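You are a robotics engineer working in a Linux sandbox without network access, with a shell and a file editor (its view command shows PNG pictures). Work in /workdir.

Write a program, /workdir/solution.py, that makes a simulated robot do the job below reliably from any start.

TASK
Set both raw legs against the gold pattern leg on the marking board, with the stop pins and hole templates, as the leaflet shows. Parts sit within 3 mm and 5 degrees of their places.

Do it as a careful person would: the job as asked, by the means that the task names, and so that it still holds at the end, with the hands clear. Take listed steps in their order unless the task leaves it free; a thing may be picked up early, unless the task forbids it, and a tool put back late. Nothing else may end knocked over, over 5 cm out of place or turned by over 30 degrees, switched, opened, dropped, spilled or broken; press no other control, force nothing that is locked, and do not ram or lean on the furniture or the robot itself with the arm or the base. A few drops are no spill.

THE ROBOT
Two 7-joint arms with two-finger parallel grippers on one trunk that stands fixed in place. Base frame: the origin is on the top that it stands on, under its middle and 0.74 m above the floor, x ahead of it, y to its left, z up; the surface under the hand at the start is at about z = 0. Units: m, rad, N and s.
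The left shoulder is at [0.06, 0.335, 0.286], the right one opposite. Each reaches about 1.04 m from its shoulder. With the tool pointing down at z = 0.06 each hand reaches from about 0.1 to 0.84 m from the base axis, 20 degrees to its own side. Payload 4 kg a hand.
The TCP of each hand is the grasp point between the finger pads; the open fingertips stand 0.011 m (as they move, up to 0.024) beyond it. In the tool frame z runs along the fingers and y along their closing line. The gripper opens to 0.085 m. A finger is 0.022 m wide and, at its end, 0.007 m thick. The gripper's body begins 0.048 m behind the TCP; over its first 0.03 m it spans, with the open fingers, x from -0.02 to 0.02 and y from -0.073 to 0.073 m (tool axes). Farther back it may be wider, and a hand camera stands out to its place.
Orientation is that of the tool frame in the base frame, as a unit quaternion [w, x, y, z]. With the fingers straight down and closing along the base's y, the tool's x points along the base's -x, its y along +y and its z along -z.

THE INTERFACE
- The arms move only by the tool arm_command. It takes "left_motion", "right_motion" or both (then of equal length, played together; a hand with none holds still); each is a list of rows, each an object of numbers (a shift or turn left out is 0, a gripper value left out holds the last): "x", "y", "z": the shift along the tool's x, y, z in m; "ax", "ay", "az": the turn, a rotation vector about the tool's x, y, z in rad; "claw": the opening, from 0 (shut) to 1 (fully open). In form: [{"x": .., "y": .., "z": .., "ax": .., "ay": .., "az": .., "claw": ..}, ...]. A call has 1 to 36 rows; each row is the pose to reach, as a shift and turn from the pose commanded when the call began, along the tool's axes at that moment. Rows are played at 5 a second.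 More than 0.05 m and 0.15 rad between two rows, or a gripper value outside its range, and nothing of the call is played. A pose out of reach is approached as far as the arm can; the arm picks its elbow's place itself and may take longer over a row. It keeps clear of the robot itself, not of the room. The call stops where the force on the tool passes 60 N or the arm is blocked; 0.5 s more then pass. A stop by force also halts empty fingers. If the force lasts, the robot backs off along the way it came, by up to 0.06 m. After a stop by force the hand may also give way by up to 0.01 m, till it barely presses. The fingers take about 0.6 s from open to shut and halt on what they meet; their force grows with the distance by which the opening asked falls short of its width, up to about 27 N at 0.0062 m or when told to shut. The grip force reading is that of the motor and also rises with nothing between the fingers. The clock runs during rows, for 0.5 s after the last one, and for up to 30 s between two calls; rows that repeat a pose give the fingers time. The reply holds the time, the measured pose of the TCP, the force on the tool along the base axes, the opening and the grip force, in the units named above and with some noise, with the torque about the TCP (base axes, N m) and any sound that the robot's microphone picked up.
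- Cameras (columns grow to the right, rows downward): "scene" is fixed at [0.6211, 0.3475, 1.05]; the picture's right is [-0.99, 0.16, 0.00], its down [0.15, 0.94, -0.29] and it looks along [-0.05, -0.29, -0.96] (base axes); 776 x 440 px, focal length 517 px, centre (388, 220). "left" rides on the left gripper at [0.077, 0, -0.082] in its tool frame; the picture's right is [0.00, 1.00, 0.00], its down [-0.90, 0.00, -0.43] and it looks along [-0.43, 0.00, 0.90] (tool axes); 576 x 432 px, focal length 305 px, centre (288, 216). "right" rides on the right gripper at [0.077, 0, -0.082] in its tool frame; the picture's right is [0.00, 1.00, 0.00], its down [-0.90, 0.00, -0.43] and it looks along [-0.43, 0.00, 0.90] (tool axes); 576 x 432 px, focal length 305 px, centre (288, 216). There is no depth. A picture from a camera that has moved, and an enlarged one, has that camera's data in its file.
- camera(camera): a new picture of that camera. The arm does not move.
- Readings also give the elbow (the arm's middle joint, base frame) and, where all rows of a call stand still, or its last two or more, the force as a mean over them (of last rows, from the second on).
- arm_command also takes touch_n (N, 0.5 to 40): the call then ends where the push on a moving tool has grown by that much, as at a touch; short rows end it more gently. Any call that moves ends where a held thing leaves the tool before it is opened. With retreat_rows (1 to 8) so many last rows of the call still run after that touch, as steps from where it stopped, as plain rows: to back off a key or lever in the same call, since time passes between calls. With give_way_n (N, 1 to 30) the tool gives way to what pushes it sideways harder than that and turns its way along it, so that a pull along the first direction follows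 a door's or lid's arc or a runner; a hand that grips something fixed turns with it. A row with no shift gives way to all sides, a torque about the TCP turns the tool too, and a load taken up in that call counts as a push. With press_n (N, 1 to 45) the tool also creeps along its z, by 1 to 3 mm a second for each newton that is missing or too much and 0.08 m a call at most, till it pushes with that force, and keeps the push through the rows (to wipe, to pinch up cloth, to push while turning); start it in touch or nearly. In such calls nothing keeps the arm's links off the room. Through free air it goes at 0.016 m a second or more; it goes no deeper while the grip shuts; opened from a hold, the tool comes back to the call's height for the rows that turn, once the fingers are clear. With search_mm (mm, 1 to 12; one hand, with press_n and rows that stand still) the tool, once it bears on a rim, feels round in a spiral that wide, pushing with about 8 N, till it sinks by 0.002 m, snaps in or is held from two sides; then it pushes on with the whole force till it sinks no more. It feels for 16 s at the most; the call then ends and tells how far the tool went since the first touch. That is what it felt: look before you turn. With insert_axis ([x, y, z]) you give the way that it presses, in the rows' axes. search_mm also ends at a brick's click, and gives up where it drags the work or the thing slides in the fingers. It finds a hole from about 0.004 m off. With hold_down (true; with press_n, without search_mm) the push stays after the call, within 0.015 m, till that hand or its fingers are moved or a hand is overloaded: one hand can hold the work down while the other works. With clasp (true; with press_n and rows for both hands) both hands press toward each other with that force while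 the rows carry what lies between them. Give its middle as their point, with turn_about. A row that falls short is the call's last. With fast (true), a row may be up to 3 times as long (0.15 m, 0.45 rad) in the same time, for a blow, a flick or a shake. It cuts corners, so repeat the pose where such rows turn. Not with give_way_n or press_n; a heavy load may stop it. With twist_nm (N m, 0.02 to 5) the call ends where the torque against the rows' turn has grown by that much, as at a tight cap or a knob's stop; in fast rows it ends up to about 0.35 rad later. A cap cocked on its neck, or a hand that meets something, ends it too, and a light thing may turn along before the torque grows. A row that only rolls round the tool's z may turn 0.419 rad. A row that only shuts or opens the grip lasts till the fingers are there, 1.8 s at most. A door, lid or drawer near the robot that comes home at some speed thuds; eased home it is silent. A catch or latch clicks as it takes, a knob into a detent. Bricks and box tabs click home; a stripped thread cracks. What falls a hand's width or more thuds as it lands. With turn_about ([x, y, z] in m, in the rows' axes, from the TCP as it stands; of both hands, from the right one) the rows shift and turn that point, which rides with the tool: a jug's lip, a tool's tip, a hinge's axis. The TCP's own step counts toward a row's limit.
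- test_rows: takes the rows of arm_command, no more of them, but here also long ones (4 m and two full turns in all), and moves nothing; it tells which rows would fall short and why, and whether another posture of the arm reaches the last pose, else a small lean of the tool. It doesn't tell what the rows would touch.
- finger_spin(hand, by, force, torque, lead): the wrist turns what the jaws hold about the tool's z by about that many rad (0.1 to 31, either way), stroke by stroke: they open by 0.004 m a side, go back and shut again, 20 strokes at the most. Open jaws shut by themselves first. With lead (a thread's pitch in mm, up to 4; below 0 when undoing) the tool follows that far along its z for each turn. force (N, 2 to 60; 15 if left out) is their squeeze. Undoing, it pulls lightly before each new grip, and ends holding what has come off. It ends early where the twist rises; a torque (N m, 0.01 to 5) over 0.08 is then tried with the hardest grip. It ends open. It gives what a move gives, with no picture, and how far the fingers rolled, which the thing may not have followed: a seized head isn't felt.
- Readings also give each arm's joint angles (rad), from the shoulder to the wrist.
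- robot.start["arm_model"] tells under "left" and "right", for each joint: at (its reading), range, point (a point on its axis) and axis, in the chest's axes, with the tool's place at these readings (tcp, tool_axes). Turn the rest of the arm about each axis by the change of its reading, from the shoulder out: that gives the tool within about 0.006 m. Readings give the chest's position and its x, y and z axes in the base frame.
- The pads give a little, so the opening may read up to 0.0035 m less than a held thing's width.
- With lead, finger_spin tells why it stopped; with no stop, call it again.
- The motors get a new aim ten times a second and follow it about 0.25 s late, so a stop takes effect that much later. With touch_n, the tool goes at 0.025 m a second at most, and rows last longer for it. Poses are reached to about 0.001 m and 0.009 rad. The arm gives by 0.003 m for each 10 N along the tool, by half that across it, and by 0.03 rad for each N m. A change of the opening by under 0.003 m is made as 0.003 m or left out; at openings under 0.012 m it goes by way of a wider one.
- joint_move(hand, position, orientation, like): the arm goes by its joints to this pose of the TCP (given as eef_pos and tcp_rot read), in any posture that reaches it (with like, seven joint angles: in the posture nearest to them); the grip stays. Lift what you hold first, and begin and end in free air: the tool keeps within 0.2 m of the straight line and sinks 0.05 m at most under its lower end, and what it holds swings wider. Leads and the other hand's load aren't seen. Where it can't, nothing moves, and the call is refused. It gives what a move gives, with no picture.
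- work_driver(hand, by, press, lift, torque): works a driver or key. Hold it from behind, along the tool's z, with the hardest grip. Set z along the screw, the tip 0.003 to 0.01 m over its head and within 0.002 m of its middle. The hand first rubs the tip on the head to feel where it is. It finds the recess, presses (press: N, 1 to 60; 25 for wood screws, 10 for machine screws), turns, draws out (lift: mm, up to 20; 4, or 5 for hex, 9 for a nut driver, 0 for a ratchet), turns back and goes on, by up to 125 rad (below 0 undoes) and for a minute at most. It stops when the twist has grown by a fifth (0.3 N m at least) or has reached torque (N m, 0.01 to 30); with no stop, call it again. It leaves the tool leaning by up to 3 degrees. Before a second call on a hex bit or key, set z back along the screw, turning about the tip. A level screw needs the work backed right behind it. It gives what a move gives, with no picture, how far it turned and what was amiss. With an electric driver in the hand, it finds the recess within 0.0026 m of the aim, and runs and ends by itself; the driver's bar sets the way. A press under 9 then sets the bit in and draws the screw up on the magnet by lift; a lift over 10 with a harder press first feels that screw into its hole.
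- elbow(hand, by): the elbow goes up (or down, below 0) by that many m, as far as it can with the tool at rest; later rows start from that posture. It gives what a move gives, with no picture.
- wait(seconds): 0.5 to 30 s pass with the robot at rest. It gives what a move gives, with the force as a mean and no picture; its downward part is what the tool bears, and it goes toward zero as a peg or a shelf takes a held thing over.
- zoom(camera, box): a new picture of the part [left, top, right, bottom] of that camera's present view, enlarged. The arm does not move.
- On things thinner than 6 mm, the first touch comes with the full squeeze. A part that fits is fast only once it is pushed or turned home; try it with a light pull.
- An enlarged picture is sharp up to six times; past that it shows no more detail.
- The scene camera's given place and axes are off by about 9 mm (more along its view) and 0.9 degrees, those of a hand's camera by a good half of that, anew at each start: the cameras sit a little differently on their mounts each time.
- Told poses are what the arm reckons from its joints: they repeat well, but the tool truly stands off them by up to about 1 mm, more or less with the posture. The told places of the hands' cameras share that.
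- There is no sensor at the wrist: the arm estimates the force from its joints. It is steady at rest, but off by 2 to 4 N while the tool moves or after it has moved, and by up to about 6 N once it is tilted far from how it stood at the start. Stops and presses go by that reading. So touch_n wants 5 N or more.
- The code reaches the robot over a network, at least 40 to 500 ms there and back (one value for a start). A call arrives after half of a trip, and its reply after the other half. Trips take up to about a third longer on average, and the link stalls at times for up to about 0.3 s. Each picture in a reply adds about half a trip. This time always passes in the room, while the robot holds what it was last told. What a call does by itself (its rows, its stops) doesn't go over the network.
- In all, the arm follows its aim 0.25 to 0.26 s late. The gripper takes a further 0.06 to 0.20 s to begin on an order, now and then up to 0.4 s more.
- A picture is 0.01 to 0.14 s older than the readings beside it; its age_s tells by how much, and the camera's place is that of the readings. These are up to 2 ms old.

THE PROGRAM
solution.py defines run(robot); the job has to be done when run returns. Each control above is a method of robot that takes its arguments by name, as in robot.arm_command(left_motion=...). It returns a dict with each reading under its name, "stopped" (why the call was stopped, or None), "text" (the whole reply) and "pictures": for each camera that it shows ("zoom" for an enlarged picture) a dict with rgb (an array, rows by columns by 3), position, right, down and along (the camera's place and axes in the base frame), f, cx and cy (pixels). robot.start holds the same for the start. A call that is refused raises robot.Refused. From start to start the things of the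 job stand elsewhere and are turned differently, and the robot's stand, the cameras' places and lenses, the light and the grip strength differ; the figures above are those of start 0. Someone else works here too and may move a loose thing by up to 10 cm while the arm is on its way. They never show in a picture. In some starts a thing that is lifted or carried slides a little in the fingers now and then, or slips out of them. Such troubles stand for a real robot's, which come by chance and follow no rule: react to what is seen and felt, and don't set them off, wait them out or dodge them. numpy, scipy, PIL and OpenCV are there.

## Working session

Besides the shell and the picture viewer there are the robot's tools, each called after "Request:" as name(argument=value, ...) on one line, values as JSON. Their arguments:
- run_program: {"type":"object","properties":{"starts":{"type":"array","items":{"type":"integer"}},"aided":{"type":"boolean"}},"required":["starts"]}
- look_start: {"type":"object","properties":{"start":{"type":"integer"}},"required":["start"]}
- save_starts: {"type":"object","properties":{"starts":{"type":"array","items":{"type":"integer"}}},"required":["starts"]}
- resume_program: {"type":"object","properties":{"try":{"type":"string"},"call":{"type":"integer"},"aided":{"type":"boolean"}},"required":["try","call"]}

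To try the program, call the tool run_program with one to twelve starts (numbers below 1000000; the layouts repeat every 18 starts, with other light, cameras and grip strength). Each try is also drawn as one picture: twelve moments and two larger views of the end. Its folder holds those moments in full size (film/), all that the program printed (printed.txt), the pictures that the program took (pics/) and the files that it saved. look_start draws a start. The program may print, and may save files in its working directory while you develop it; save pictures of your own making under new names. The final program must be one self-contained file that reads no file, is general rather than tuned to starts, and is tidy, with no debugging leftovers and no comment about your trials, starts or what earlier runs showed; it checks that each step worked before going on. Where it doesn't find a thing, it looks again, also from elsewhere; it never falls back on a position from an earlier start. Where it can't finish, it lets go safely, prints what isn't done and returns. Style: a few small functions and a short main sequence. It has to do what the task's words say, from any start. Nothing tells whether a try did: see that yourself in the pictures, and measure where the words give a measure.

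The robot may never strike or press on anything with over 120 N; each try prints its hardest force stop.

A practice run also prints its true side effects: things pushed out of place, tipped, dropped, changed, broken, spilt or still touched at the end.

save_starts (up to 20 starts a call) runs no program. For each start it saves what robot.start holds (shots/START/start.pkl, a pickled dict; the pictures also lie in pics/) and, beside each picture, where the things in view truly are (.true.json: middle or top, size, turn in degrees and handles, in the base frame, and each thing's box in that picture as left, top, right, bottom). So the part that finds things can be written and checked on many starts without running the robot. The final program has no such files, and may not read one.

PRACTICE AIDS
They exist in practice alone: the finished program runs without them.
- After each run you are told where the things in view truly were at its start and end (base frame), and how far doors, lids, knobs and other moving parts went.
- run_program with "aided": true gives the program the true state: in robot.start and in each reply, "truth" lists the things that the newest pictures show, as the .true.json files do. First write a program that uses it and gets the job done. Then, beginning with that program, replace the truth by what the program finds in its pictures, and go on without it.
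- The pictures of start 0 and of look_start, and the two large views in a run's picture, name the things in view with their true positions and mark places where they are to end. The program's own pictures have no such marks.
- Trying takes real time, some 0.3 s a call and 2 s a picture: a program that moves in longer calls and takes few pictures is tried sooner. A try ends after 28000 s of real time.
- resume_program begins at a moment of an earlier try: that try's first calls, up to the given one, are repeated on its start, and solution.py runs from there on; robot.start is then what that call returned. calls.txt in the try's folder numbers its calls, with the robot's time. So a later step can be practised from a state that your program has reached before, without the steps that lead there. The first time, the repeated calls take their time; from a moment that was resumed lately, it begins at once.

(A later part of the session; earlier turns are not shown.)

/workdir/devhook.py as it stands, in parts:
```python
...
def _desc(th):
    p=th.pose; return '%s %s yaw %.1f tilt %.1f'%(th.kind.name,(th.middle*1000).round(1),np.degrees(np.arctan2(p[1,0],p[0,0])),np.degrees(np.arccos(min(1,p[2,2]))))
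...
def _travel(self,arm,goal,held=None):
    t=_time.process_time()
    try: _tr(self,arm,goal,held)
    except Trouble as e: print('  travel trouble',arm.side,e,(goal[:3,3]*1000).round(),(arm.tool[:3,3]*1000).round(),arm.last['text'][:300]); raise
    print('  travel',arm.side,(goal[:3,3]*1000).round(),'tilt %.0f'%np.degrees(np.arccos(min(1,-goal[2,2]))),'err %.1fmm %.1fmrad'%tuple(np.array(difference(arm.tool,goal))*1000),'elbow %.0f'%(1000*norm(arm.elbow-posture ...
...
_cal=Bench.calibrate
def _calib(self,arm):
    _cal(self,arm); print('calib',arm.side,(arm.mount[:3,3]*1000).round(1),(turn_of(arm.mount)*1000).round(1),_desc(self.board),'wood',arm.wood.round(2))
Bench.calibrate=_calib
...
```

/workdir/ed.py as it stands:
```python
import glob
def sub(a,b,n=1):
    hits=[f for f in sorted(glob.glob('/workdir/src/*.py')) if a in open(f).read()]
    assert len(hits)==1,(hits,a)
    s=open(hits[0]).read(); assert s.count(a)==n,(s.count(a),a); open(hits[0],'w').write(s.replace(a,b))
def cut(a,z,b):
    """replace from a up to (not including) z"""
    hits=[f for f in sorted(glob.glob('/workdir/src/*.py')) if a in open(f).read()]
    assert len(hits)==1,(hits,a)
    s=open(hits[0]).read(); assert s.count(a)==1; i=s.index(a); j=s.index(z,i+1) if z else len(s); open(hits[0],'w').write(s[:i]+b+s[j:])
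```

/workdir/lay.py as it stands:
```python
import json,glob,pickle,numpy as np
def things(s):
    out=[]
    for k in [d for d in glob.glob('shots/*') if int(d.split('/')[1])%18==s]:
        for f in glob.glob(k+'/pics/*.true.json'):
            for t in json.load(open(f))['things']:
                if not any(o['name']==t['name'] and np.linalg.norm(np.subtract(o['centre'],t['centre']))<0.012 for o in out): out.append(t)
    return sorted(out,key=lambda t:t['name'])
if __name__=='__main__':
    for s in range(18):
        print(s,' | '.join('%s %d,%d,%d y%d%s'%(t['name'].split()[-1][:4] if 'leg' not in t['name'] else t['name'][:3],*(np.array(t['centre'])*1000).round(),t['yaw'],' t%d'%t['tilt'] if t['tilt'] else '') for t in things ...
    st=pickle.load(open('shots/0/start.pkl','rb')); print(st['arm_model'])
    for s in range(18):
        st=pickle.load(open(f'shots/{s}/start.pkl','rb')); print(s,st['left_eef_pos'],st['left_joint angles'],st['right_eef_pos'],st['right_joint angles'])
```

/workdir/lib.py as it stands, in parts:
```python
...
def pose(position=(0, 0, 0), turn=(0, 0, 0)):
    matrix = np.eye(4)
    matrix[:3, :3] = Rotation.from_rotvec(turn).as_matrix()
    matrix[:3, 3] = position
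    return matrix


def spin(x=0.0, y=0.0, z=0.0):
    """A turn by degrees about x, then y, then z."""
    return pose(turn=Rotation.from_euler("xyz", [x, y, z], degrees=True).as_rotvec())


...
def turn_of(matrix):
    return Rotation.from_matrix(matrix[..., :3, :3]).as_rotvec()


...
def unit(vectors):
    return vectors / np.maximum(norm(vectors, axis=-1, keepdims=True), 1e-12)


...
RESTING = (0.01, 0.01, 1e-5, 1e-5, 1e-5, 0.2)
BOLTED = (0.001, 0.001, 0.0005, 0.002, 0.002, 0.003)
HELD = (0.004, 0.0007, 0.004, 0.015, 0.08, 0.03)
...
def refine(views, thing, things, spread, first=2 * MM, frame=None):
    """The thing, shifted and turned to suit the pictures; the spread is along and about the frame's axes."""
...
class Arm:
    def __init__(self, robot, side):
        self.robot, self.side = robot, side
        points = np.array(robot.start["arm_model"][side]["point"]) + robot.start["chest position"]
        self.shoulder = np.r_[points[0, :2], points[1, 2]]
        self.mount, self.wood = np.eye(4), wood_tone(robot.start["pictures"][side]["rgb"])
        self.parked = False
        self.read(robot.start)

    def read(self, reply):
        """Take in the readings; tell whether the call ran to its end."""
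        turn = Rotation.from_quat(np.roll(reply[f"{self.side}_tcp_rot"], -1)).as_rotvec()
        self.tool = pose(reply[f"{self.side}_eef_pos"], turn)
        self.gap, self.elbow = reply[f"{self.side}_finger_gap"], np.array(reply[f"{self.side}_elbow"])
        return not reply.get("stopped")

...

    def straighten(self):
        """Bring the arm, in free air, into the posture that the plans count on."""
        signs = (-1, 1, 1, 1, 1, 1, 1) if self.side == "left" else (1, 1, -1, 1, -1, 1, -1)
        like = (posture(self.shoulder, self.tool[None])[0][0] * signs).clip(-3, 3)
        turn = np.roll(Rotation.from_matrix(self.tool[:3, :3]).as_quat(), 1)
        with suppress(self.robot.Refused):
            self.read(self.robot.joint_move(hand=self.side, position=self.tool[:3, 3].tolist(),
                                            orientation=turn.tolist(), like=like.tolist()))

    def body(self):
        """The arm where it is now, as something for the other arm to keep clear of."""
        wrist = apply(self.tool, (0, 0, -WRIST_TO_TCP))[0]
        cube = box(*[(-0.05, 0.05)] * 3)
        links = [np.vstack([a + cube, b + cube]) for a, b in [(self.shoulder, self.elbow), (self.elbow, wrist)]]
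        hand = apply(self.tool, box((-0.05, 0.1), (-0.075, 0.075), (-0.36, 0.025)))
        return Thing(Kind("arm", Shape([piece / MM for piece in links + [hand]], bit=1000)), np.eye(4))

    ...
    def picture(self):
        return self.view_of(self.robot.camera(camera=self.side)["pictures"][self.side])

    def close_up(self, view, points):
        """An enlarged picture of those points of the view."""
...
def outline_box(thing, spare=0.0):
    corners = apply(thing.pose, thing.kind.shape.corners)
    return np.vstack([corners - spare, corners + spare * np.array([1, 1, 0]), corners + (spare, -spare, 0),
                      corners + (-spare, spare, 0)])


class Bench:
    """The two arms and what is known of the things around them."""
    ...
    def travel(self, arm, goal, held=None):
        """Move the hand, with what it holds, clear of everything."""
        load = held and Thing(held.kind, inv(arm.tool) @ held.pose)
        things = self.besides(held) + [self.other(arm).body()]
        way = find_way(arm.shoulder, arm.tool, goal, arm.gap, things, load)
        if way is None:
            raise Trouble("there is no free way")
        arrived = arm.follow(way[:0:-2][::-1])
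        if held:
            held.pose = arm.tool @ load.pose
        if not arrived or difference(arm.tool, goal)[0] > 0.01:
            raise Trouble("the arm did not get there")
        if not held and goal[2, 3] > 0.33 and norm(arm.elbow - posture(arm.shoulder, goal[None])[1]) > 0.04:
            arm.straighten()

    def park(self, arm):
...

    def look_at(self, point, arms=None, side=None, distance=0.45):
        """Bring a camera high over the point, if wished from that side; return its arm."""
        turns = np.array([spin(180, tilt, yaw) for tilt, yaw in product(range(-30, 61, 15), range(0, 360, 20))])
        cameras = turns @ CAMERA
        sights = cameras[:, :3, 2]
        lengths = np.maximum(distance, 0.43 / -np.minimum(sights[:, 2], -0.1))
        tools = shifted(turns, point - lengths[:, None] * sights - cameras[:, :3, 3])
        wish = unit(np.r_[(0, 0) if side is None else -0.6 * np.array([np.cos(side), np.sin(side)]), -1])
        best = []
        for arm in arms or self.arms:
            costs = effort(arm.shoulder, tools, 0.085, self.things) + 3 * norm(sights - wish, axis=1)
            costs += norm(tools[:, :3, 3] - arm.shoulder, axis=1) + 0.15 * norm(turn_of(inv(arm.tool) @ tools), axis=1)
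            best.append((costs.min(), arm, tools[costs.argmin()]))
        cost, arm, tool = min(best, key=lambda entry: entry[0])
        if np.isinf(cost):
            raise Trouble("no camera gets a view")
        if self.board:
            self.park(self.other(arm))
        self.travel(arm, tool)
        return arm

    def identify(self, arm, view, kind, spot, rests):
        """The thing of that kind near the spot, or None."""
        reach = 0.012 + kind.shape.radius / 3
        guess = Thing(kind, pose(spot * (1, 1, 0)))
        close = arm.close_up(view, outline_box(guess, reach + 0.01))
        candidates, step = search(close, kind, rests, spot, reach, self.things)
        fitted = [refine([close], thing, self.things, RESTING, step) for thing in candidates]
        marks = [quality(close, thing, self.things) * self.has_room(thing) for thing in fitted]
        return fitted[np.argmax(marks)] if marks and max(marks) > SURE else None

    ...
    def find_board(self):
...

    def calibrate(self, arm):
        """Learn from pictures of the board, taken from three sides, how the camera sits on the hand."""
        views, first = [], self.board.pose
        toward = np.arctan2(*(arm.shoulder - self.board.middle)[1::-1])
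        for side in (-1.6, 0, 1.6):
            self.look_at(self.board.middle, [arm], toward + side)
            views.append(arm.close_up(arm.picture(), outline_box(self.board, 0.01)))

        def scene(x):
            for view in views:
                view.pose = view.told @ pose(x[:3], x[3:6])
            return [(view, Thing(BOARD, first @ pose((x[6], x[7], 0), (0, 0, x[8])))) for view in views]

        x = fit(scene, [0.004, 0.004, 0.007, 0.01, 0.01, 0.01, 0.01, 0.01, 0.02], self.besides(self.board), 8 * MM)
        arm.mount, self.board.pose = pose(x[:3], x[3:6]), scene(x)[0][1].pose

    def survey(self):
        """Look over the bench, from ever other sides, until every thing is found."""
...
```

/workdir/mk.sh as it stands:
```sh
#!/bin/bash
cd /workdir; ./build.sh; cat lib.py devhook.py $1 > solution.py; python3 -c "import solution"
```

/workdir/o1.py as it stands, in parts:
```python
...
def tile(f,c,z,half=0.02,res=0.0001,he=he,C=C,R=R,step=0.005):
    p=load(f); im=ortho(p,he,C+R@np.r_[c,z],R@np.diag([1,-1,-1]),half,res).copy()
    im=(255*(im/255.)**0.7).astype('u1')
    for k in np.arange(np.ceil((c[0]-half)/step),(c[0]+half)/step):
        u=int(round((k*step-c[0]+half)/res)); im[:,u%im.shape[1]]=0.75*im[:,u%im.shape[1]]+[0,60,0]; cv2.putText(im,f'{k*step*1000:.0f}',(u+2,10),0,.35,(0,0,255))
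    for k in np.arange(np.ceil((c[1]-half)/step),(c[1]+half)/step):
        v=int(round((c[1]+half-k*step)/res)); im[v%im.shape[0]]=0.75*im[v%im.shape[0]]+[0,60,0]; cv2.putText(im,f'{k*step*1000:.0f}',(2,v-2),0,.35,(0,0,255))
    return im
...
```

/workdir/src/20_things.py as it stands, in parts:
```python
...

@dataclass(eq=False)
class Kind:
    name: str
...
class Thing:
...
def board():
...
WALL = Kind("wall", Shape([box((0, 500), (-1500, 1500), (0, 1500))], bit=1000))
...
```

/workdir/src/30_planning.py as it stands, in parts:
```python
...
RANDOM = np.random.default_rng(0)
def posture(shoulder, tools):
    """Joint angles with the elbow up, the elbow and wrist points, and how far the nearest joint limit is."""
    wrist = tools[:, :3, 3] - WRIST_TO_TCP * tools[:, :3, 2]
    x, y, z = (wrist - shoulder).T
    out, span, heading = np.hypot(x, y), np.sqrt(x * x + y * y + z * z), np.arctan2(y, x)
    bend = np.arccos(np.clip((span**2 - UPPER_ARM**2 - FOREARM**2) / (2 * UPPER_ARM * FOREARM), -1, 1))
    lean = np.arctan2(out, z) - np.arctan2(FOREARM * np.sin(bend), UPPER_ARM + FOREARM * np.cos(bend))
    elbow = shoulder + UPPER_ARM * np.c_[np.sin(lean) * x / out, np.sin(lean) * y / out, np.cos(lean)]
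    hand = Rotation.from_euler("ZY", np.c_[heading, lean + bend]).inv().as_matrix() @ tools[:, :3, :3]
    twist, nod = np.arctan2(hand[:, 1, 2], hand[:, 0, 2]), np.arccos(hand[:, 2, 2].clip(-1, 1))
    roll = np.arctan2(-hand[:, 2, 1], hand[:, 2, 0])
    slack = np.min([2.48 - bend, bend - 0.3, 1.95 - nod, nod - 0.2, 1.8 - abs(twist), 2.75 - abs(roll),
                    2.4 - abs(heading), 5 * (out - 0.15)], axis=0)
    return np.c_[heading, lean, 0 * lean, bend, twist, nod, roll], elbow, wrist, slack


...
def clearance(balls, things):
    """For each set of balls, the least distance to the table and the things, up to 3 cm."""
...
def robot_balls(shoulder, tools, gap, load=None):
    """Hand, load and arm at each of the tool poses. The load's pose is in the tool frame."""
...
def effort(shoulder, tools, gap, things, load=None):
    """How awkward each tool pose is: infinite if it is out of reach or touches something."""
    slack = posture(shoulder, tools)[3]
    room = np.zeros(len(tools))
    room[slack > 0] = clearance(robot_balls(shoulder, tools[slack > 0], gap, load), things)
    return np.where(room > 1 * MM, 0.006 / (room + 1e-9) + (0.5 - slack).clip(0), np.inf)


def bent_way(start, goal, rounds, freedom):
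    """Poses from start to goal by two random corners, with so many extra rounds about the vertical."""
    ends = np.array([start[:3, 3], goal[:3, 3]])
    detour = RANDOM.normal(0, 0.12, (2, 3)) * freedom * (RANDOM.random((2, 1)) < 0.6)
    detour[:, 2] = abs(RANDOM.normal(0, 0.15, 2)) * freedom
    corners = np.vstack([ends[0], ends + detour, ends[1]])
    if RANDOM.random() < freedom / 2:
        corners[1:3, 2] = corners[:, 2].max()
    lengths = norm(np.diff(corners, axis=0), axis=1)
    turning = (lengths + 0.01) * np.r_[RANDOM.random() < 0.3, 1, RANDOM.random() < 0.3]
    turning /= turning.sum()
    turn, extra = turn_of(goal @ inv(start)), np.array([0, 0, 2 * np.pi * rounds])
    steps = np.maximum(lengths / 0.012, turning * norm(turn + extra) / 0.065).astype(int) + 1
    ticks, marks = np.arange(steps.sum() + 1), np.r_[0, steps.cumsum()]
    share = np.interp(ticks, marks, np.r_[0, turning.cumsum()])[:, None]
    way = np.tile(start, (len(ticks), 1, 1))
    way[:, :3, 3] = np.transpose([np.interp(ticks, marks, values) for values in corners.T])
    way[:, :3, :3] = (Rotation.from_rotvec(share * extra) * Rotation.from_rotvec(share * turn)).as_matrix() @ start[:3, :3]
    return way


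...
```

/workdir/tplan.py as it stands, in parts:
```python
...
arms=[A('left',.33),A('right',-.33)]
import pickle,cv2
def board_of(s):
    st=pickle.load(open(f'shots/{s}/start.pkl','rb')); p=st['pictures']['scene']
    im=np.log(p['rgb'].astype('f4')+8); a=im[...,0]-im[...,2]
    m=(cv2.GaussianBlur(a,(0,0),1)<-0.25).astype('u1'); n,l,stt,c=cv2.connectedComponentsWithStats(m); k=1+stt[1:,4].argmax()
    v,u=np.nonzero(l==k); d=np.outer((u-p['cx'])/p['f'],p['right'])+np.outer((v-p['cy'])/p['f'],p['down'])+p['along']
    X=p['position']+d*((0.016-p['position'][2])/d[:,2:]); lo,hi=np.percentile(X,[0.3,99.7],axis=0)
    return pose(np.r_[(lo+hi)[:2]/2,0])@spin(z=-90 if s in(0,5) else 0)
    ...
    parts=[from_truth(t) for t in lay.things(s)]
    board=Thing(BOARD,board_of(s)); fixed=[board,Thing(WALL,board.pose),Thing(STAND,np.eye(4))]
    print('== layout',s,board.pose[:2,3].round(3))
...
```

Request:
run_program(starts=[0,5,6,9,11,15])

```text
start 0: the program ran to its end; ended at 126 s after 60 calls; force stops 0; side effects: none; picture: runs/011_start0/film.png
truly, at the start (base frame, m): gold pattern leg middle [0.347, -0.12, 0.089], turned 76.0 degrees; raw leg middle [0.805, -0.06, 0.089], turned 178.0 degrees; stop pin middle [0.444, 0.151, 0.028], turned -88.0 degrees; hole template middle [0.368, 0.289, 0.011], turned 71.0 degrees; raw leg middle [0.965, -0.093, 0.089], turned -127.0 degrees; stop pin middle [0.332, 0.189, 0.028], turned 48.0 degrees; hole template middle [0.204, 0.074, 0.011], turned -106.0 degrees; leaflet middle [0.589, -0.311, 0.133], turned 178.0 degrees; pin block middle [0.32, 0.07, 0.011], turned 180.0 degrees
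truly, at the end (base frame, m): gold pattern leg middle [0.347, -0.12, 0.089], turned 76.0 degrees; raw leg middle [0.805, -0.06, 0.089], turned 178.0 degrees; stop pin middle [0.444, 0.151, 0.028], turned -88.0 degrees; hole template middle [0.368, 0.289, 0.011], turned 71.0 degrees; raw leg middle [0.965, -0.093, 0.089], turned -127.0 degrees; stop pin middle [0.332, 0.189, 0.028], turned 48.0 degrees; hole template middle [0.204, 0.074, 0.011], turned -106.0 degrees; pin block middle [0.32, 0.07, 0.011], turned 180.0 degrees
 0.23 0.22 0.17 0.17 0.15]
  identify stop pin [ 825. -107.   15.] p15/21 no ('0.24', 'stop pin [835.6 -89.5   8. ] yaw 93.3 tilt 90.0') [0.24 0.18 0.15 0.14 0.14 0.13]
  identify stop pin [ 633. -122.   15.] p15/22 no ('0.24', 'stop pin [ 649.1 -114.7    8. ] yaw -160.9 tilt 90.0') [0.24 0.18 0.17 0.17 0.17 0.17]
  identify stop pin [ 612. -122.   15.] p15/23 no ('0.19', 'stop pin [ 608.8 -124.    28. ] yaw 29.4 tilt 0.0') [0.19 0.18 0.18 0.17 0.17 0.17]
  identify stop pin [ 891. -107.   15.] p15/24 no ('0.21', 'stop pin [ 912.9 -122.6    8. ] yaw -35.6 tilt 90.0') [0.21 0.18 0.17 0.13 0.13 0.1 ]
  identify stop pin [ 573. -122.   15.] p15/25 no ('0.23', 'stop pin [ 552.9 -113.4   28. ] yaw 7.1 tilt 0.0') [0.23 0.23 0.23 0.22 0.22 0.18]
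  identify stop pin [753. -26.  15.] p15/26 no ('0.27', 'stop pin [774.9 -24.2   8. ] yaw 1.4 tilt 90.0') [0.27 0.27 0.24 0.2  0.2  0.19]
  travel right [195.   5. 339.] tilt 30 err 0.9mm 6.7mrad elbow 20 t 116.3 cpu 0.3
  identify pin block [325.  74.  11.] p27/28 OK ('0.78', 'pin block [321.2  69.3  11. ] yaw 179.9 tilt 0.0') [0.78 0.78 0.78 0.78 0.27 0.27]
  identify hole template [366. 289.  11.] p27/29 OK ('0.82', 'hole template [369.7 286.9  11. ] yaw 70.5 tilt 0.0') [0.82 0.82 0.82 0.67 0.67 0.5 ]
  identify hole template [213.  73.  11.] p27/30 OK ('0.92', 'hole template [206.5  74.   11. ] yaw -106.0 tilt 0.0') [0.92 0.92 0.7  0.7  0.57 0.57]
  identify stop pin [346.  69.  30.] p27/31 no ('0.09', 'stop pin [334.  66.  36.] yaw 21.6 tilt 0.0') [0.09 0.09 0.08 0.08 0.05]
  identify stop pin [296.  69.  30.] p27/32 no ('0.15', 'stop pin [291.4  60.5  36. ] yaw 28.4 tilt 0.0') [0.15 0.15 0.15 0.08 0.08]
  identify stop pin [447. 151.  15.] p27/33 OK ('0.68', 'stop pin [444.1 149.5  28. ] yaw 21.4 tilt 0.0') [0.68 0.68 0.68 0.67 0.67 0.4 ]
  identify stop pin [336. 193.  15.] p27/34 OK ('0.73', 'stop pin [333.3 188.   28. ] yaw 22.5 tilt 0.0') [0.73 0.73 0.73 0.73 0.72 0.28]
marking board [556.2   4.6  13. ] yaw -90.1 tilt 0.0
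wall [ 552.2 -715.6  750. ] yaw -90.6 tilt 0.0
leaflet [ 590.  -312.   132.5] yaw -91.8 tilt 0.0
gold pattern leg [ 349.1 -119.9   89. ] yaw 75.8 tilt 0.0
raw leg [804.9 -60.8  89. ] yaw 178.4 tilt 0.0
raw leg [964.  -95.1  89. ] yaw -127.9 tilt 0.0
pin block [321.2  69.3  11. ] yaw 179.9 tilt 0.0
hole template [369.7 286.9  11. ] yaw 70.5 tilt 0.0
hole template [206.5  74.   11. ] yaw -106.0 tilt 0.0
stop pin [444.1 149.5  28. ] yaw 21.4 tilt 0.0
stop pin [333.3 188.   28. ] yaw 22.5 tilt 0.0

start 5: the program crashed; ended at 18 s after 8 calls; force stops 0; side effects: none; picture: runs/011_start5/film.png
truly, at the start (base frame, m): gold pattern leg middle [0.278, -0.124, 0.089], turned -22.0 degrees; raw leg middle [0.76, 0.017, 0.089], turned -83.0 degrees; stop pin middle [0.468, 0.156, 0.028], turned -106.0 degrees; hole template middle [0.118, -0.045, 0.011], turned -76.0 degrees; raw leg middle [0.887, -0.171, 0.089], turned -132.0 degrees; stop pin middle [0.331, 0.189, 0.028], turned 89.0 degrees; hole template middle [0.146, 0.072, 0.011], turned 147.0 degrees; leaflet middle [0.563, -0.319, 0.133], turned -176.0 degrees; pin block middle [0.27, 0.02, 0.011], turned -180.0 degrees
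truly, at the end (base frame, m): gold pattern leg middle [0.278, -0.124, 0.089], turned -22.0 degrees; raw leg middle [0.76, 0.017, 0.089], turned -83.0 degrees; stop pin middle [0.468, 0.156, 0.028], turned -106.0 degrees; hole template middle [0.118, -0.045, 0.011], turned -76.0 degrees; raw leg middle [0.887, -0.171, 0.089], turned -132.0 degrees; stop pin middle [0.331, 0.189, 0.028], turned 89.0 degrees; hole template middle [0.146, 0.072, 0.011], turned 147.0 degrees; leaflet middle [0.563, -0.319, 0.133], turned -176.0 degrees; pin block middle [0.27, 0.02, 0.011], turned -180.0 degrees
  travel left [402. 126. 348.] tilt 0 err 0.7mm 4.3mrad elbow 26 t 17.8 cpu 0.2
  identify marking board [505. -35.  13.] p1/2 OK ('0.59', 'marking board [508.5 -42.5  13. ] yaw -89.6 tilt 0.0') [0.59 0.59 0.41 0.41 0.4  0.39]
  travel trouble right there is no free way [ 253. -382.  456.] [ 474. -266.  371.] time: 9.1
left_eef_pos: [0.4227, 0.1813, 0.3701]
left_tcp_rot: [-0.002, -0.003, 1.0, -0.001]
left_force: [0.9, 0.3, 0.4]
left_moment: [-0.05, 0.18, -0.03]
left_finger_gap: 0.0852
left_grasp_force: 0.1
left_joint angles: [0.319, 0.192, -0.08, 1.442, 0.012, 1.511, 2.738]
left_elbow: [0.138, 0.31, 0.69
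Traceback (most recent call last):
  File "solution.py", line 925, in run
    for arm in bench.arms: bench.calibrate(arm)
                           ~~~~~~~~~~~~~~~^^^^^
  File "solution.py", line 918, in _calib
    _cal(self,arm); print('calib',arm.side,(arm.mount[:3,3]*1000).round(1),(turn_of(arm.mount)*1000).round(1),_desc(self.board),'wood',arm.wood.round(2))
    ~~~~^^^^^^^^^^
  File "solution.py", line 859, in calibrate
    self.look_at(self.board.middle, [arm], toward + side)
    ~~~~~~~~~~~~^^^^^^^^^^^^^^^^^^^^^^^^^^^^^^^^^^^^^^^^^
  File "solution.py", line 798, in look_at
    self.park(self.other(arm))
    ~~~~~~~~~^^^^^^^^^^^^^^^^^
  File "solution.py", line 778, in park
    self.travel(arm, tools[np.isfinite(effort(arm.shoulder, tools, 0.085, self.things)).argmax()])
    ~~~~~~~~~~~^^^^^^^^^^^^^^^^^^^^^^^^^^^^^^^^^^^^^^^^^^^^^^^^^^^^^^^^^^^^^^^^^^^^^^^^^^^^^^^^^^^
  File "solution.py", line 909, in _travel
    try: _tr(self,arm,goal,held)
         ~~~^^^^^^^^^^^^^^^^^^^^
  File "solution.py", line 764, in travel
    raise Trouble("there is no free way")
<run_path>.Trouble: there is no free way

start 6: the program crashed; ended at 33 s after 17 calls; force stops 0; side effects: none; picture: runs/011_start6/film.png
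truly, at the start (base frame, m): gold pattern leg middle [0.432, -0.35, 0.089], turned -18.0 degrees; raw leg middle [0.177, 0.06, 0.089], turned 14.0 degrees; stop pin middle [0.245, -0.439, 0.028], turned 159.0 degrees; hole template middle [0.191, -0.445, 0.011], turned 170.0 degrees; raw leg middle [0.391, 0.143, 0.089], turned 38.0 degrees; stop pin middle [0.324, -0.441, 0.036], turned -97.0 degrees; hole template middle [0.374, -0.56, 0.011], turned 110.0 degrees; leaflet middle [0.608, -0.146, 0.133], turned -90.0 degrees; pin block middle [0.327, -0.416, 0.011], turned -97.0 degrees
truly, at the end (base frame, m): gold pattern leg middle [0.432, -0.35, 0.089], turned -18.0 degrees; raw leg middle [0.177, 0.06, 0.089], turned 14.0 degrees; stop pin middle [0.245, -0.439, 0.028], turned 159.0 degrees; hole template middle [0.191, -0.445, 0.011], turned 170.0 degrees; raw leg middle [0.391, 0.143, 0.089], turned 38.0 degrees; stop pin middle [0.324, -0.441, 0.036], turned -97.0 degrees; hole template middle [0.374, -0.56, 0.011], turned 110.0 degrees
  travel left [402. 126. 348.] tilt 0 err 1.0mm 7.6mrad elbow 2 t 17.9 cpu 0.3
  identify marking board [ 294. -148.   13.] p1/2 OK ('0.50', 'marking board [ 292.4 -147.8   13. ] yaw -0.1 tilt 0.0') [0.5  0.38 0.33 0.32 0.24 0.23]
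  travel right [  60. -530.  456.] tilt 0 err 0.8mm 4.7mrad elbow 12 t 25.9 cpu 0.2
  travel left [391. -65. 361.] tilt 0 err 0.5mm 2.8mrad elbow 25 t 28.5 cpu 0.2
  travel left [245. 120. 384.] tilt 15 err 0.7mm 6.2mrad elbow 2 t 32.1 cpu 0.2
  travel trouble left there is no free way [ 172. -192.  361.] [245. 119. 384.] time: 32.1
left_eef_pos: [0.2448, 0.1194, 0.3842]
left_tcp_rot: [0.099, 0.635, 0.761, -0.085]
left_force: [-1.0, -1.3, -0.6]
left_moment: [0.06, -0.2, 0.23]
left_finger_gap: 0.0851
left_grasp_force: 0.1
left_joint angles: [0.572, -0.234, -0.052, 1.843, -0.201, 1.349, -2.347]
left_elbow: [-0.019, 0.3
Traceback (most recent call last):
  File "solution.py", line 925, in run
    for arm in bench.arms: bench.calibrate(arm)
                           ~~~~~~~~~~~~~~~^^^^^
  File "solution.py", line 918, in _calib
    _cal(self,arm); print('calib',arm.side,(arm.mount[:3,3]*1000).round(1),(turn_of(arm.mount)*1000).round(1),_desc(self.board),'wood',arm.wood.round(2))
    ~~~~^^^^^^^^^^
  File "solution.py", line 859, in calibrate
    self.look_at(self.board.middle, [arm], toward + side)
    ~~~~~~~~~~~~^^^^^^^^^^^^^^^^^^^^^^^^^^^^^^^^^^^^^^^^^
  File "solution.py", line 799, in look_at
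    self.travel(arm, tool)
    ~~~~~~~~~~~^^^^^^^^^^^
  File "solution.py", line 909, in _travel
    try: _tr(self,arm,goal,held)
         ~~~^^^^^^^^^^^^^^^^^^^^
  File "solution.py", line 764, in travel
    raise Trouble("there is no free way")
<run_path>.Trouble: there is no free way

start 9: the program crashed; ended at 20 s after 8 calls; force stops 0; side effects: none; picture: runs/011_start9/film.png
truly, at the start (base frame, m): gold pattern leg middle [0.445, -0.246, 0.089], turned 171.0 degrees; raw leg middle [0.303, 0.221, 0.089], turned -94.0 degrees; stop pin middle [0.166, -0.187, 0.028], turned -57.0 degrees; hole template middle [0.286, -0.358, 0.011], turned -62.0 degrees; raw leg middle [0.498, 0.332, 0.089], turned -64.0 degrees; stop pin middle [0.278, -0.314, 0.008], turned -11.0 degrees; hole template middle [0.486, -0.363, 0.011], turned 28.0 degrees; leaflet middle [0.652, 0.006, 0.133], turned -86.0 degrees; pin block middle [0.308, -0.227, 0.011], turned -98.0 degrees
truly, at the end (base frame, m): gold pattern leg middle [0.445, -0.246, 0.089], turned 171.0 degrees; raw leg middle [0.303, 0.221, 0.089], turned -94.0 degrees; stop pin middle [0.166, -0.187, 0.028], turned -57.0 degrees; hole template middle [0.286, -0.358, 0.011], turned -62.0 degrees; raw leg middle [0.498, 0.332, 0.089], turned -64.0 degrees; stop pin middle [0.278, -0.314, 0.008], turned -11.0 degrees; hole template middle [0.486, -0.363, 0.011], turned 28.0 degrees; pin block middle [0.308, -0.227, 0.011], turned -98.0 degrees; leaflet middle [0.652, 0.006, 0.133], turned -86.0 degrees
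  travel left [402. 126. 348.] tilt 0 err 1.1mm 4.0mrad elbow 38 t 19.5 cpu 0.3
  identify marking board [365.   7.  13.] p1/2 OK ('0.57', 'marking board [350.2  10.9  13. ] yaw -0.3 tilt 0.0') [0.57 0.54 0.36 0.35 0.34 0.33]
  travel trouble right there is no free way [  60. -530.  456.] [ 368. -276.  370.] time: 10.3
left_eef_pos: [0.4477, 0.1043, 0.3705]
left_tcp_rot: [-0.003, 0.0, 1.0, 0.0]
left_force: [-0.4, -1.8, -0.7]
left_moment: [0.37, 0.03, 0.04]
left_finger_gap: 0.0852
left_grasp_force: 0.0
left_joint angles: [0.496, 0.33, -0.042, 1.255, 0.012, 1.562, 2.606]
left_elbow: [0.1819, 0.2699, 0.684
Traceback (most recent call last):
  File "solution.py", line 925, in run
    for arm in bench.arms: bench.calibrate(arm)
                           ~~~~~~~~~~~~~~~^^^^^
  File "solution.py", line 918, in _calib
    _cal(self,arm); print('calib',arm.side,(arm.mount[:3,3]*1000).round(1),(turn_of(arm.mount)*1000).round(1),_desc(self.board),'wood',arm.wood.round(2))
    ~~~~^^^^^^^^^^
  File "solution.py", line 859, in calibrate
    self.look_at(self.board.middle, [arm], toward + side)
    ~~~~~~~~~~~~^^^^^^^^^^^^^^^^^^^^^^^^^^^^^^^^^^^^^^^^^
  File "solution.py", line 798, in look_at
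    self.park(self.other(arm))
    ~~~~~~~~~^^^^^^^^^^^^^^^^^
  File "solution.py", line 778, in park
    self.travel(arm, tools[np.isfinite(effort(arm.shoulder, tools, 0.085, self.things)).argmax()])
    ~~~~~~~~~~~^^^^^^^^^^^^^^^^^^^^^^^^^^^^^^^^^^^^^^^^^^^^^^^^^^^^^^^^^^^^^^^^^^^^^^^^^^^^^^^^^^^
  File "solution.py", line 909, in _travel
    try: _tr(self,arm,goal,held)
         ~~~^^^^^^^^^^^^^^^^^^^^
  File "solution.py", line 764, in travel
    raise Trouble("there is no free way")
<run_path>.Trouble: there is no free way

start 11: the program crashed; ended at 33 s after 17 calls; force stops 0; side effects: none; picture: runs/011_start11/film.png
truly, at the start (base frame, m): gold pattern leg middle [0.414, -0.449, 0.089], turned 141.0 degrees; raw leg middle [0.295, -0.035, 0.089], turned -95.0 degrees; stop pin middle [0.291, -0.437, 0.028], turned 93.0 degrees; hole template middle [0.053, -0.487, 0.011], turned 114.0 degrees; raw leg middle [0.303, 0.248, 0.089], turned 94.0 degrees; stop pin middle [0.144, -0.362, 0.028], turned 101.0 degrees; hole template middle [0.434, -0.567, 0.011], turned 81.0 degrees; leaflet middle [0.548, -0.131, 0.133], turned -91.0 degrees; pin block middle [0.23, -0.48, 0.011], turned -90.0 degrees
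truly, at the end (base frame, m): gold pattern leg middle [0.414, -0.449, 0.089], turned 141.0 degrees; raw leg middle [0.295, -0.035, 0.089], turned -95.0 degrees; stop pin middle [0.291, -0.437, 0.028], turned 93.0 degrees; hole template middle [0.053, -0.487, 0.011], turned 114.0 degrees; raw leg middle [0.303, 0.248, 0.089], turned 94.0 degrees; stop pin middle [0.144, -0.362, 0.028], turned 101.0 degrees; hole template middle [0.434, -0.567, 0.011], turned 81.0 degrees
  travel left [402. 126. 348.] tilt 0 err 1.3mm 5.1mrad elbow 5 t 17.5 cpu 0.3
  identify marking board [ 280. -233.   13.] p1/2 OK ('0.47', 'marking board [ 283.  -240.4   13. ] yaw 0.1 tilt 0.0') [0.47 0.47 0.45 0.36 0.35 0.25]
  travel right [  60. -530.  456.] tilt 0 err 0.6mm 3.5mrad elbow 12 t 25.5 cpu 0.2
  travel left [ 381. -158.  361.] tilt 0 err 1.1mm 2.0mrad elbow 20 t 29.1 cpu 0.2
  travel left [236.  27. 384.] tilt 15 err 1.8mm 4.9mrad elbow 2 t 32.8 cpu 0.2
  travel trouble left there is no free way [ 155. -240.  361.] [237.  28. 385.] time: 32.8
left_eef_pos: [0.2367, 0.0284, 0.3846]
left_tcp_rot: [0.099, 0.638, 0.759, -0.086]
left_force: [1.0, -1.6, 0.7]
left_moment: [0.4, 0.25, 0.07]
left_finger_gap: 0.0851
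left_grasp_force: 0.0
left_joint angles: [0.836, -0.087, -0.084, 1.726, -0.136, 1.272, -2.639]
left_elbow: [0.039, 0.3611,
Traceback (most recent call last):
  File "solution.py", line 925, in run
    for arm in bench.arms: bench.calibrate(arm)
                           ~~~~~~~~~~~~~~~^^^^^
  File "solution.py", line 918, in _calib
    _cal(self,arm); print('calib',arm.side,(arm.mount[:3,3]*1000).round(1),(turn_of(arm.mount)*1000).round(1),_desc(self.board),'wood',arm.wood.round(2))
    ~~~~^^^^^^^^^^
  File "solution.py", line 859, in calibrate
    self.look_at(self.board.middle, [arm], toward + side)
    ~~~~~~~~~~~~^^^^^^^^^^^^^^^^^^^^^^^^^^^^^^^^^^^^^^^^^
  File "solution.py", line 799, in look_at
    self.travel(arm, tool)
    ~~~~~~~~~~~^^^^^^^^^^^
  File "solution.py", line 909, in _travel
    try: _tr(self,arm,goal,held)
         ~~~^^^^^^^^^^^^^^^^^^^^
  File "solution.py", line 764, in travel
    raise Trouble("there is no free way")
<run_path>.Trouble: there is no free way

start 15: the program crashed; ended at 54 s after 22 calls; force stops 0; side effects: none; picture: runs/011_start15/film.png
truly, at the start (base frame, m): gold pattern leg middle [0.397, -0.445, 0.089], turned 100.0 degrees; raw leg middle [0.341, 0.022, 0.089], turned 78.0 degrees; stop pin middle [0.192, -0.306, 0.008], turned 175.0 degrees; hole template middle [0.466, -0.537, 0.011], turned 124.0 degrees; raw leg middle [0.419, 0.194, 0.089], turned 72.0 degrees; stop pin middle [0.243, -0.436, 0.028], turned -98.0 degrees; hole template middle [0.467, -0.641, 0.011], turned -112.0 degrees; leaflet middle [0.596, -0.242, 0.133], turned -90.0 degrees; pin block middle [0.163, -0.394, 0.011], turned -92.0 degrees
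truly, at the end (base frame, m): gold pattern leg middle [0.397, -0.445, 0.089], turned 100.0 degrees; raw leg middle [0.341, 0.022, 0.089], turned 78.0 degrees; stop pin middle [0.192, -0.306, 0.008], turned 175.0 degrees; hole template middle [0.466, -0.537, 0.011], turned 124.0 degrees; raw leg middle [0.419, 0.194, 0.089], turned 72.0 degrees; stop pin middle [0.243, -0.436, 0.028], turned -98.0 degrees; hole template middle [0.467, -0.641, 0.011], turned -112.0 degrees; pin block middle [0.163, -0.394, 0.011], turned -92.0 degrees
  travel left [402. 126. 348.] tilt 0 err 1.2mm 2.0mrad elbow 5 t 19.2 cpu 0.3
  identify marking board [ 350. -233.   13.] p1/2 OK ('0.72', 'marking board [ 346.5 -242.7   13. ] yaw -0.5 tilt 0.0') [0.72 0.72 0.52 0.49 0.49 0.48]
  travel right [  60. -530.  456.] tilt 0 err 0.7mm 2.8mrad elbow 10 t 28.9 cpu 0.3
  travel left [ 411. -132.  361.] tilt 0 err 0.9mm 4.0mrad elbow 15 t 32.5 cpu 0.2
  travel left [299.  25. 384.] tilt 15 err 1.2mm 6.8mrad elbow 6 t 36.8 cpu 0.2
  travel left [ 226. -199.  361.] tilt 0 err 0.9mm 12.5mrad elbow 5 t 52.7 cpu 0.4
calib left [-3.3 -2.6  0.2] [-3.7 -1.6 -8.9] marking board [ 344.  -243.2   13. ] yaw -0.0 tilt 0.0 wood [4.6  0.24 0.29]
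  travel trouble left there is no free way [ 60. 530. 456.] [ 227. -198.  361.] time: 52.7
left_eef_pos: [0.2268, -0.1983, 0.3612]
left_tcp_rot: [-0.005, 0.17, 0.985, 0.001]
left_force: [0.1, -1.4, -0.6]
left_moment: [0.17, 0.1, 0.11]
left_finger_gap: 0.0853
left_grasp_force: 0.0
left_joint angles: [1.262, 0.62, 0.01, 0.817, -0.016, 1.712, 2.229]
left_elbow: [0.1389, 0.0991, 0.
Traceback (most recent call last):
  File "solution.py", line 925, in run
    for arm in bench.arms: bench.calibrate(arm)
                           ~~~~~~~~~~~~~~~^^^^^
  File "solution.py", line 918, in _calib
    _cal(self,arm); print('calib',arm.side,(arm.mount[:3,3]*1000).round(1),(turn_of(arm.mount)*1000).round(1),_desc(self.board),'wood',arm.wood.round(2))
    ~~~~^^^^^^^^^^
  File "solution.py", line 859, in calibrate
    self.look_at(self.board.middle, [arm], toward + side)
    ~~~~~~~~~~~~^^^^^^^^^^^^^^^^^^^^^^^^^^^^^^^^^^^^^^^^^
  File "solution.py", line 798, in look_at
    self.park(self.other(arm))
    ~~~~~~~~~^^^^^^^^^^^^^^^^^
  File "solution.py", line 778, in park
    self.travel(arm, tools[np.isfinite(effort(arm.shoulder, tools, 0.085, self.things)).argmax()])
    ~~~~~~~~~~~^^^^^^^^^^^^^^^^^^^^^^^^^^^^^^^^^^^^^^^^^^^^^^^^^^^^^^^^^^^^^^^^^^^^^^^^^^^^^^^^^^^
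  File "solution.py", line 909, in _travel
    try: _tr(self,arm,goal,held)
         ~~~^^^^^^^^^^^^^^^^^^^^
  File "solution.py", line 764, in travel
    raise Trouble("there is no free way")
<run_path>.Trouble: there is no free way
```

```bash
cd /workdir && python3 - <<'E'
from ed import *
cut('def bent_way(','@dataclass\nclass Move','''def bent_way(shoulder, start, goal, freedom):
    """Poses that swing about the shoulder from start to goal, by two random corners."""
    x, y, z = (np.array([start[:3, 3], goal[:3, 3]]) - shoulder).T
    ends = np.c_[np.arctan2(y, x), np.hypot(x, y), z]
    detour = RANDOM.normal(0, (0.3, 0.12, 0.15), (2, 3)) * freedom * (RANDOM.random((2, 3)) < (0.5, 0.5, 1))
    corners = np.vstack([ends[0], ends + np.c_[detour[:, :2], abs(detour[:, 2])], ends[1]])
    if RANDOM.random() < freedom / 2:
        corners[1:3, 2] = corners[:, 2].max()
    turning = (norm(np.diff(corners, axis=0), axis=1) + 0.01) * (RANDOM.random(3) < (0.3, 1, 0.3))
    corners = np.c_[corners, np.r_[0, turning.cumsum() / turning.sum()]]
    turn = turn_of(pose(turn=(0, 0, ends[0, 0] - ends[1, 0])) @ goal @ inv(start))

    def poses(stages, rounds):
        heading, out, up, share = (np.interp(stages, range(4), values) for values in corners.T)
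        swing = Rotation.from_rotvec(np.outer(heading - heading[0] + 2 * np.pi * rounds * share, (0, 0, 1)))
        way = np.tile(start, (len(stages), 1, 1))
        way[:, :3, :3] = (swing * Rotation.from_rotvec(np.outer(share, turn))).as_matrix() @ start[:3, :3]
        way[:, :3, 3] = shoulder + np.c_[out * np.cos(heading), out * np.sin(heading), up]
        return way

    stages = np.linspace(0, 3, 46)
    roll = posture(shoulder, poses(stages, 0))[0][:, 6]
    rounds = round((np.unwrap(roll)[-1] - roll[-1]) / (2 * np.pi))
    way = poses(stages, rounds)
    steps = inv(way[:-1]) @ way[1:]
    ticks = np.r_[0, np.maximum(norm(steps[:, :3, 3], axis=1) / 0.012, norm(turn_of(steps), axis=1) / 0.06).cumsum()]
    return poses(np.interp(np.linspace(0, ticks[-1], int(ticks[-1]) + 2), ticks, stages), rounds)


def find_way(shoulder, start, goal, gap, things, load=None):
    """The easiest of many random ways, or None. A load is carried as low as is safe."""
    best, least = None, np.inf
    cramped = np.isinf(effort(shoulder, start[None], gap, things, load)[0])
    for freedom in np.linspace(0, 1.2, 240):
        if best is not None and freedom > 0.4:
            break
        way = bent_way(shoulder, start, goal, freedom)
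        length = (0.3 + 8 * bool(load) * (way[:, 2, 3] - min(start[2, 3], goal[2, 3]))).sum()
        if length + 0.4 * len(way) > least or np.isinf(effort(shoulder, way[6::6], gap, things, load)).any():
            continue
        costs = effort(shoulder, way, gap, things, load)
        if cramped:
            costs[:4] = costs[:4].clip(0, 8)
        cost = length + (costs + 5 * costs**2).sum()
        if cost < least:
            best, least = way, cost
    return best


''')
sub('''    slack = posture(shoulder, tools)[3]
    room = np.zeros(len(tools))
    room[slack > 0] = clearance(robot_balls(shoulder, tools[slack > 0], gap, load), things)
''','''    slack = posture(shoulder, tools)[3]
    room = np.zeros(len(tools))
    if (slack > 0).any():
        room[slack > 0] = clearance(robot_balls(shoulder, tools[slack > 0], gap, load), things)
''')
sub('''    hand = Rotation.from_euler("ZY", np.c_[heading, lean + bend]).inv().as_matrix() @ tools[:, :3, :3]
''','''    side, ahead = np.c_[-y, x, 0 * z] / out[:, None], unit(wrist - elbow)
    hand = np.stack([np.cross(side, ahead), side, ahead], axis=1) @ tools[:, :3, :3]
''')
cut('    def straighten(self):','    def body','''    def straighten(self, tool):
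        """Bring the arm, in free air, to that pose in the posture that the plans count on."""
        signs = (-1, 1, 1, 1, 1, 1, 1) if self.side == "left" else (1, 1, -1, 1, -1, 1, -1)
        like = posture(self.shoulder, tool[None])[0][0] * signs
        turn = np.roll(Rotation.from_matrix(tool[:3, :3]).as_quat(), 1)
        with suppress(self.robot.Refused):
            self.read(self.robot.joint_move(hand=self.side, position=tool[:3, 3].tolist(),
                                            orientation=turn.tolist(), like=like.tolist()))

''')
sub('''> 0.04:
            arm.straighten()''','''> 0.04:
            arm.straighten(goal)''')
sub('''            arm.straighten()
''','''            arm.straighten(pose(arm.tool[:3, 3]) @ spin(x=180))
''')
sub('''def look_at(self, point, arms=None, side=None, distance=0.45):
        """Bring a camera high over the point, if wished from that side; return its arm."""''','''def look_at(self, point, arms=None, side=None, height=0.43):
        """Bring a camera to that height over the point, if wished from that side; return its arm."""''')
sub('np.maximum(distance, 0.43 / -np.minimum(sights[:, 2], -0.1))','height / -np.minimum(sights[:, 2], -0.1)')
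sub('''        fitted = [refine([close], thing, self.things, RESTING, step) for thing in candidates]''','''        fitted = [refine([close], thing, self.things, RESTING if self.board else UNSURE, step) for thing in candidates]''')
sub('BOLTED = (0.001, 0.001, 0.0005, 0.002, 0.002, 0.003)','UNSURE = (0.01, 0.01, 0.008, 0.01, 0.01, 0.2)\nBOLTED = (0.002, 0.002, 0.001, 0.003, 0.003, 0.004)')
sub('''                if self.board:
                    shoulders''','''                if self.board:
                    self.board.pose = pose(self.board.pose[:3, 3] * (1, 1, 0), turn_of(self.board.pose) * (0, 0, 1))
                    shoulders''')
cut('    def calibrate(self, arm):','        def scene(x):','''    def calibrate(self, arm, height):
        """Learn from pictures of the board, taken from two sides, how the camera sits on the hand."""
        views, first = arm.board_views, self.board.pose
        toward = np.arctan2(*(arm.shoulder - self.board.middle)[1::-1])
        for side in (-1.4, 1.4):
            self.look_at(self.board.middle, [arm], toward + side, height)
            views.append(arm.close_up(arm.picture(), outline_box(self.board, 0.01)))

''')
sub('''view.pose = view.told @ pose(x[:3], x[3:6])''','''view.pose = view.told @ arm.mount @ pose(x[:3], x[3:6])''')
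sub('''arm.mount, self.board.pose = pose(x[:3], x[3:6]), scene(x)[0][1].pose''','''self.board.pose = scene(x)[0][1].pose
        arm.mount = inv(views[0].told) @ views[0].pose''')
sub('''        self.parked = False
        self.read(robot.start)''','''        self.board_views, self.parked = [], False
        self.read(robot.start)''')
s=open('devhook.py').read()
s=s.replace('def _calib(self,arm):\n    _cal(self,arm)','def _calib(self,arm,h):\n    _cal(self,arm,h)')
s=s.replace('_n=[0];','_log=open("log.txt","w") if __name__!="solution" else None\n_print=print\ndef print(*a): _print(*a,file=_log,flush=True)\n_n=[0];').replace("arm.last['text'][:300]","arm.last.get('stopped')")
open('devhook.py','w').write(s)
E
cat > exp_survey.py <<'E'

def run(robot):
  try:
    bench=Bench(robot)
    bench.find_board()
    for arm in bench.arms: bench.calibrate(arm,0.43)
    bench.survey()
    for arm in bench.arms[::-1]: bench.calibrate(arm,0.16)
    for t in bench.things[1:]: print('FOUND',_desc(t))
  except Exception as e:
    import traceback; print(traceback.format_exc()); _print('EXC',repr(e))
E
./mk.sh exp_survey.py; python3 tplan.py 11 15 16| cut -c1-110
```

```text
== layout 11 [ 0.298 -0.236]
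   gold pattern leg NONE [ 0.414 -0.449  0.   ]
   left raw leg NONE [ 0.295 -0.035  0.   ]
   far raw leg NONE [3.03000000e-01 2.48000000e-01 1.38777878e-17]
   left stop pin NONE [ 0.144 -0.362  0.   ]
   far stop pin NONE [ 0.291 -0.437  0.   ]
   near hole template   detour right n=12 i=1 cost 12.3 tilt 30/30 w41 way (29, 44) t 1.9 1.6
   near hole template   direct right n=1 i=0 cost 7.3 tilt 30/30 w18 way None t 0.0 0.9
   right hole template NONE [ 4.34000000e-01 -5.67000000e-01 -1.73472348e-18]
== layout 15 [ 0.369 -0.258]
   gold pattern leg NONE [ 0.397 -0.445  0.   ]
   left raw leg NONE [0.341 0.022 0.   ]
   far raw leg NONE [0.419 0.194 0.   ]
   left stop pin NONE [ 0.21989345 -0.30844036  0.008     ]
   far stop pin NONE [ 0.243 -0.436  0.   ]
   near hole template NONE [ 0.466 -0.537  0.   ]
   right hole template NONE [ 0.467 -0.641  0.   ]
== layout 16 [ 0.34  -0.073]
   gold pattern leg NONE [ 4.46000000e-01 -3.52000000e-01 -1.38777878e-17]
   left raw leg NONE [0.344 0.11  0.   ]
   far raw leg NONE [0.307 0.303 0.   ]
   left stop pin NONE [ 0.21570137 -0.20571764  0.008     ]
   far stop pin NONE [ 0.342 -0.318  0.   ]
   near hole template NONE [ 0.416 -0.493  0.   ]
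   right hole template NONE [ 0.315 -0.569  0.   ]
```

```bash
cd /workdir && python3 - <<'E'
s=open('tplan.py').read()
s=s.replace("Thing(WALL,board.pose)","Thing(WALL,board.pose@pose((0.46 if s in (0,5) else 0.42,0,0)))").replace("def board_of(s):","BD={6:(.2924,-.1478),9:(.35,.011),11:(.283,-.24),15:(.344,-.243),0:(.556,.005),5:(.508,-.043)}\ndef board_of(s):\n    if s in BD: return pose(np.r_[BD[s],0])@spin(z=-90 if s in(0,5) else 0)")
open('tplan.py','w').write(s)
E
python3 tplan.py 11 15 16 9| cut -c1-110
```

```text
== layout 11 [ 0.283 -0.24 ]
   gold pattern leg     direct right n=26 i=0 cost 2.0 tilt 15/15 w16 way (28, 31) t 0.1 0.6
   left raw leg         direct right n=3 i=0 cost 4.7 tilt 0/0 w16 way (60, 28) t 0.1 1.1
   far raw leg          direct left  n=3 i=0 cost 5.2 tilt 0/0 w16 way (59, 16) t 0.1 0.5
   left stop pin        direct left  n=64 i=0 cost 3.0 tilt 15/15 w16 way (42, 144) t 0.2 0.3
   far stop pin         direct right n=230 i=0 cost 2.6 tilt 15/15 w16 way (25, 27) t 0.3 0.4
   near hole template   detour right n=12 i=0 cost 8.7 tilt 30/30 w41 way (73, 89) t 1.4 0.4
   near hole template   direct left  n=1 i=0 cost 2.8 tilt 0/0 w41 way (32, 53) t 0.0 0.3
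   right hole template  direct right n=4 i=0 cost 4.5 tilt 30/30 w41 way (28, 27) t 0.0 0.8
== layout 15 [ 0.344 -0.243]
   gold pattern leg     direct right n=30 i=0 cost 2.0 tilt 15/15 w16 way (28, 26) t 0.1 0.5
   left raw leg         direct left  n=4 i=0 cost 3.8 tilt 0/0 w16 way (20, 12) t 0.1 0.4
   far raw leg          direct left  n=2 i=0 cost 4.9 tilt 0/0 w16 way (52, 41) t 0.1 0.3
   left stop pin        detour left  n=12 i=0 cost 15.7 tilt 0/0 w16 way (42, 100) t 2.5 0.3
   left stop pin        direct left  n=2 i=0 cost 7.5 tilt 45/45 w16 way (28, 66) t 0.0 0.6
   far stop pin         direct right n=137 i=0 cost 2.9 tilt 15/15 w16 way (29, 28) t 0.2 0.6
   near hole template   detour right n=12 i=0 cost 7.1 tilt 0/0 w41 way (91, 233) t 1.6 0.4
   near hole template   direct left  n=2 i=0 cost 2.7 tilt 0/0 w41 way (43, 72) t 0.0 0.3
   right hole template  direct right n=3 i=0 cost 3.8 tilt 0/0 w41 way (48, 40) t 0.0 0.9
== layout 16 [ 0.34  -0.073]
   gold pattern leg     direct right n=33 i=0 cost 1.5 tilt 0/0 w16 way (29, 31) t 0.1 0.4
   left raw leg         direct left  n=3 i=0 cost 4.4 tilt 0/0 w16 way (51, 21) t 0.1 0.9
   far raw leg          direct left  n=2 i=0 cost 4.9 tilt 0/0 w16 way (65, 15) t 0.1 0.8
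   left stop pin        detour left  n=12 i=0 cost 14.9 tilt 0/0 w16 way (6, 0) t 2.6 0.1
   left stop pin        direct right n=1 i=0 cost 8.2 tilt 45/45 w16 way None t 0.0 0.9
   far stop pin         direct left  n=343 i=0 cost 2.3 tilt 15/15 w16 way (41, 31) t 0.4 0.3
   near hole template   direct right n=3 i=0 cost 3.7 tilt 0/0 w41 way (68, 140) t 0.0 0.3
   right hole template  direct right n=6 i=0 cost 3.5 tilt 15/15 w41 way (39, 19) t 0.0 0.8
== layout 9 [0.35  0.011]
   gold pattern leg     direct right n=45 i=0 cost 1.5 tilt 0/0 w16 way (25, 23) t 0.1 0.4
   left raw leg         direct left  n=3 i=0 cost 4.9 tilt 0/0 w16 way (53, 33) t 0.1 1.1
   far raw leg          direct left  n=2 i=0 cost 4.2 tilt 0/0 w16 way (35, 12) t 0.1 0.6
   left stop pin        direct left  n=209 i=0 cost 2.5 tilt 15/15 w16 way (59, 192) t 0.3 0.3
   far stop pin NONE [ 0.25051444 -0.30865735  0.008     ]
   near hole template   direct right n=2 i=0 cost 4.2 tilt 15/15 w41 way (81, 84) t 0.0 0.5
   right hole template  direct right n=2 i=0 cost 3.5 tilt 0/0 w41 way (30, 22) t 0.0 0.8
```

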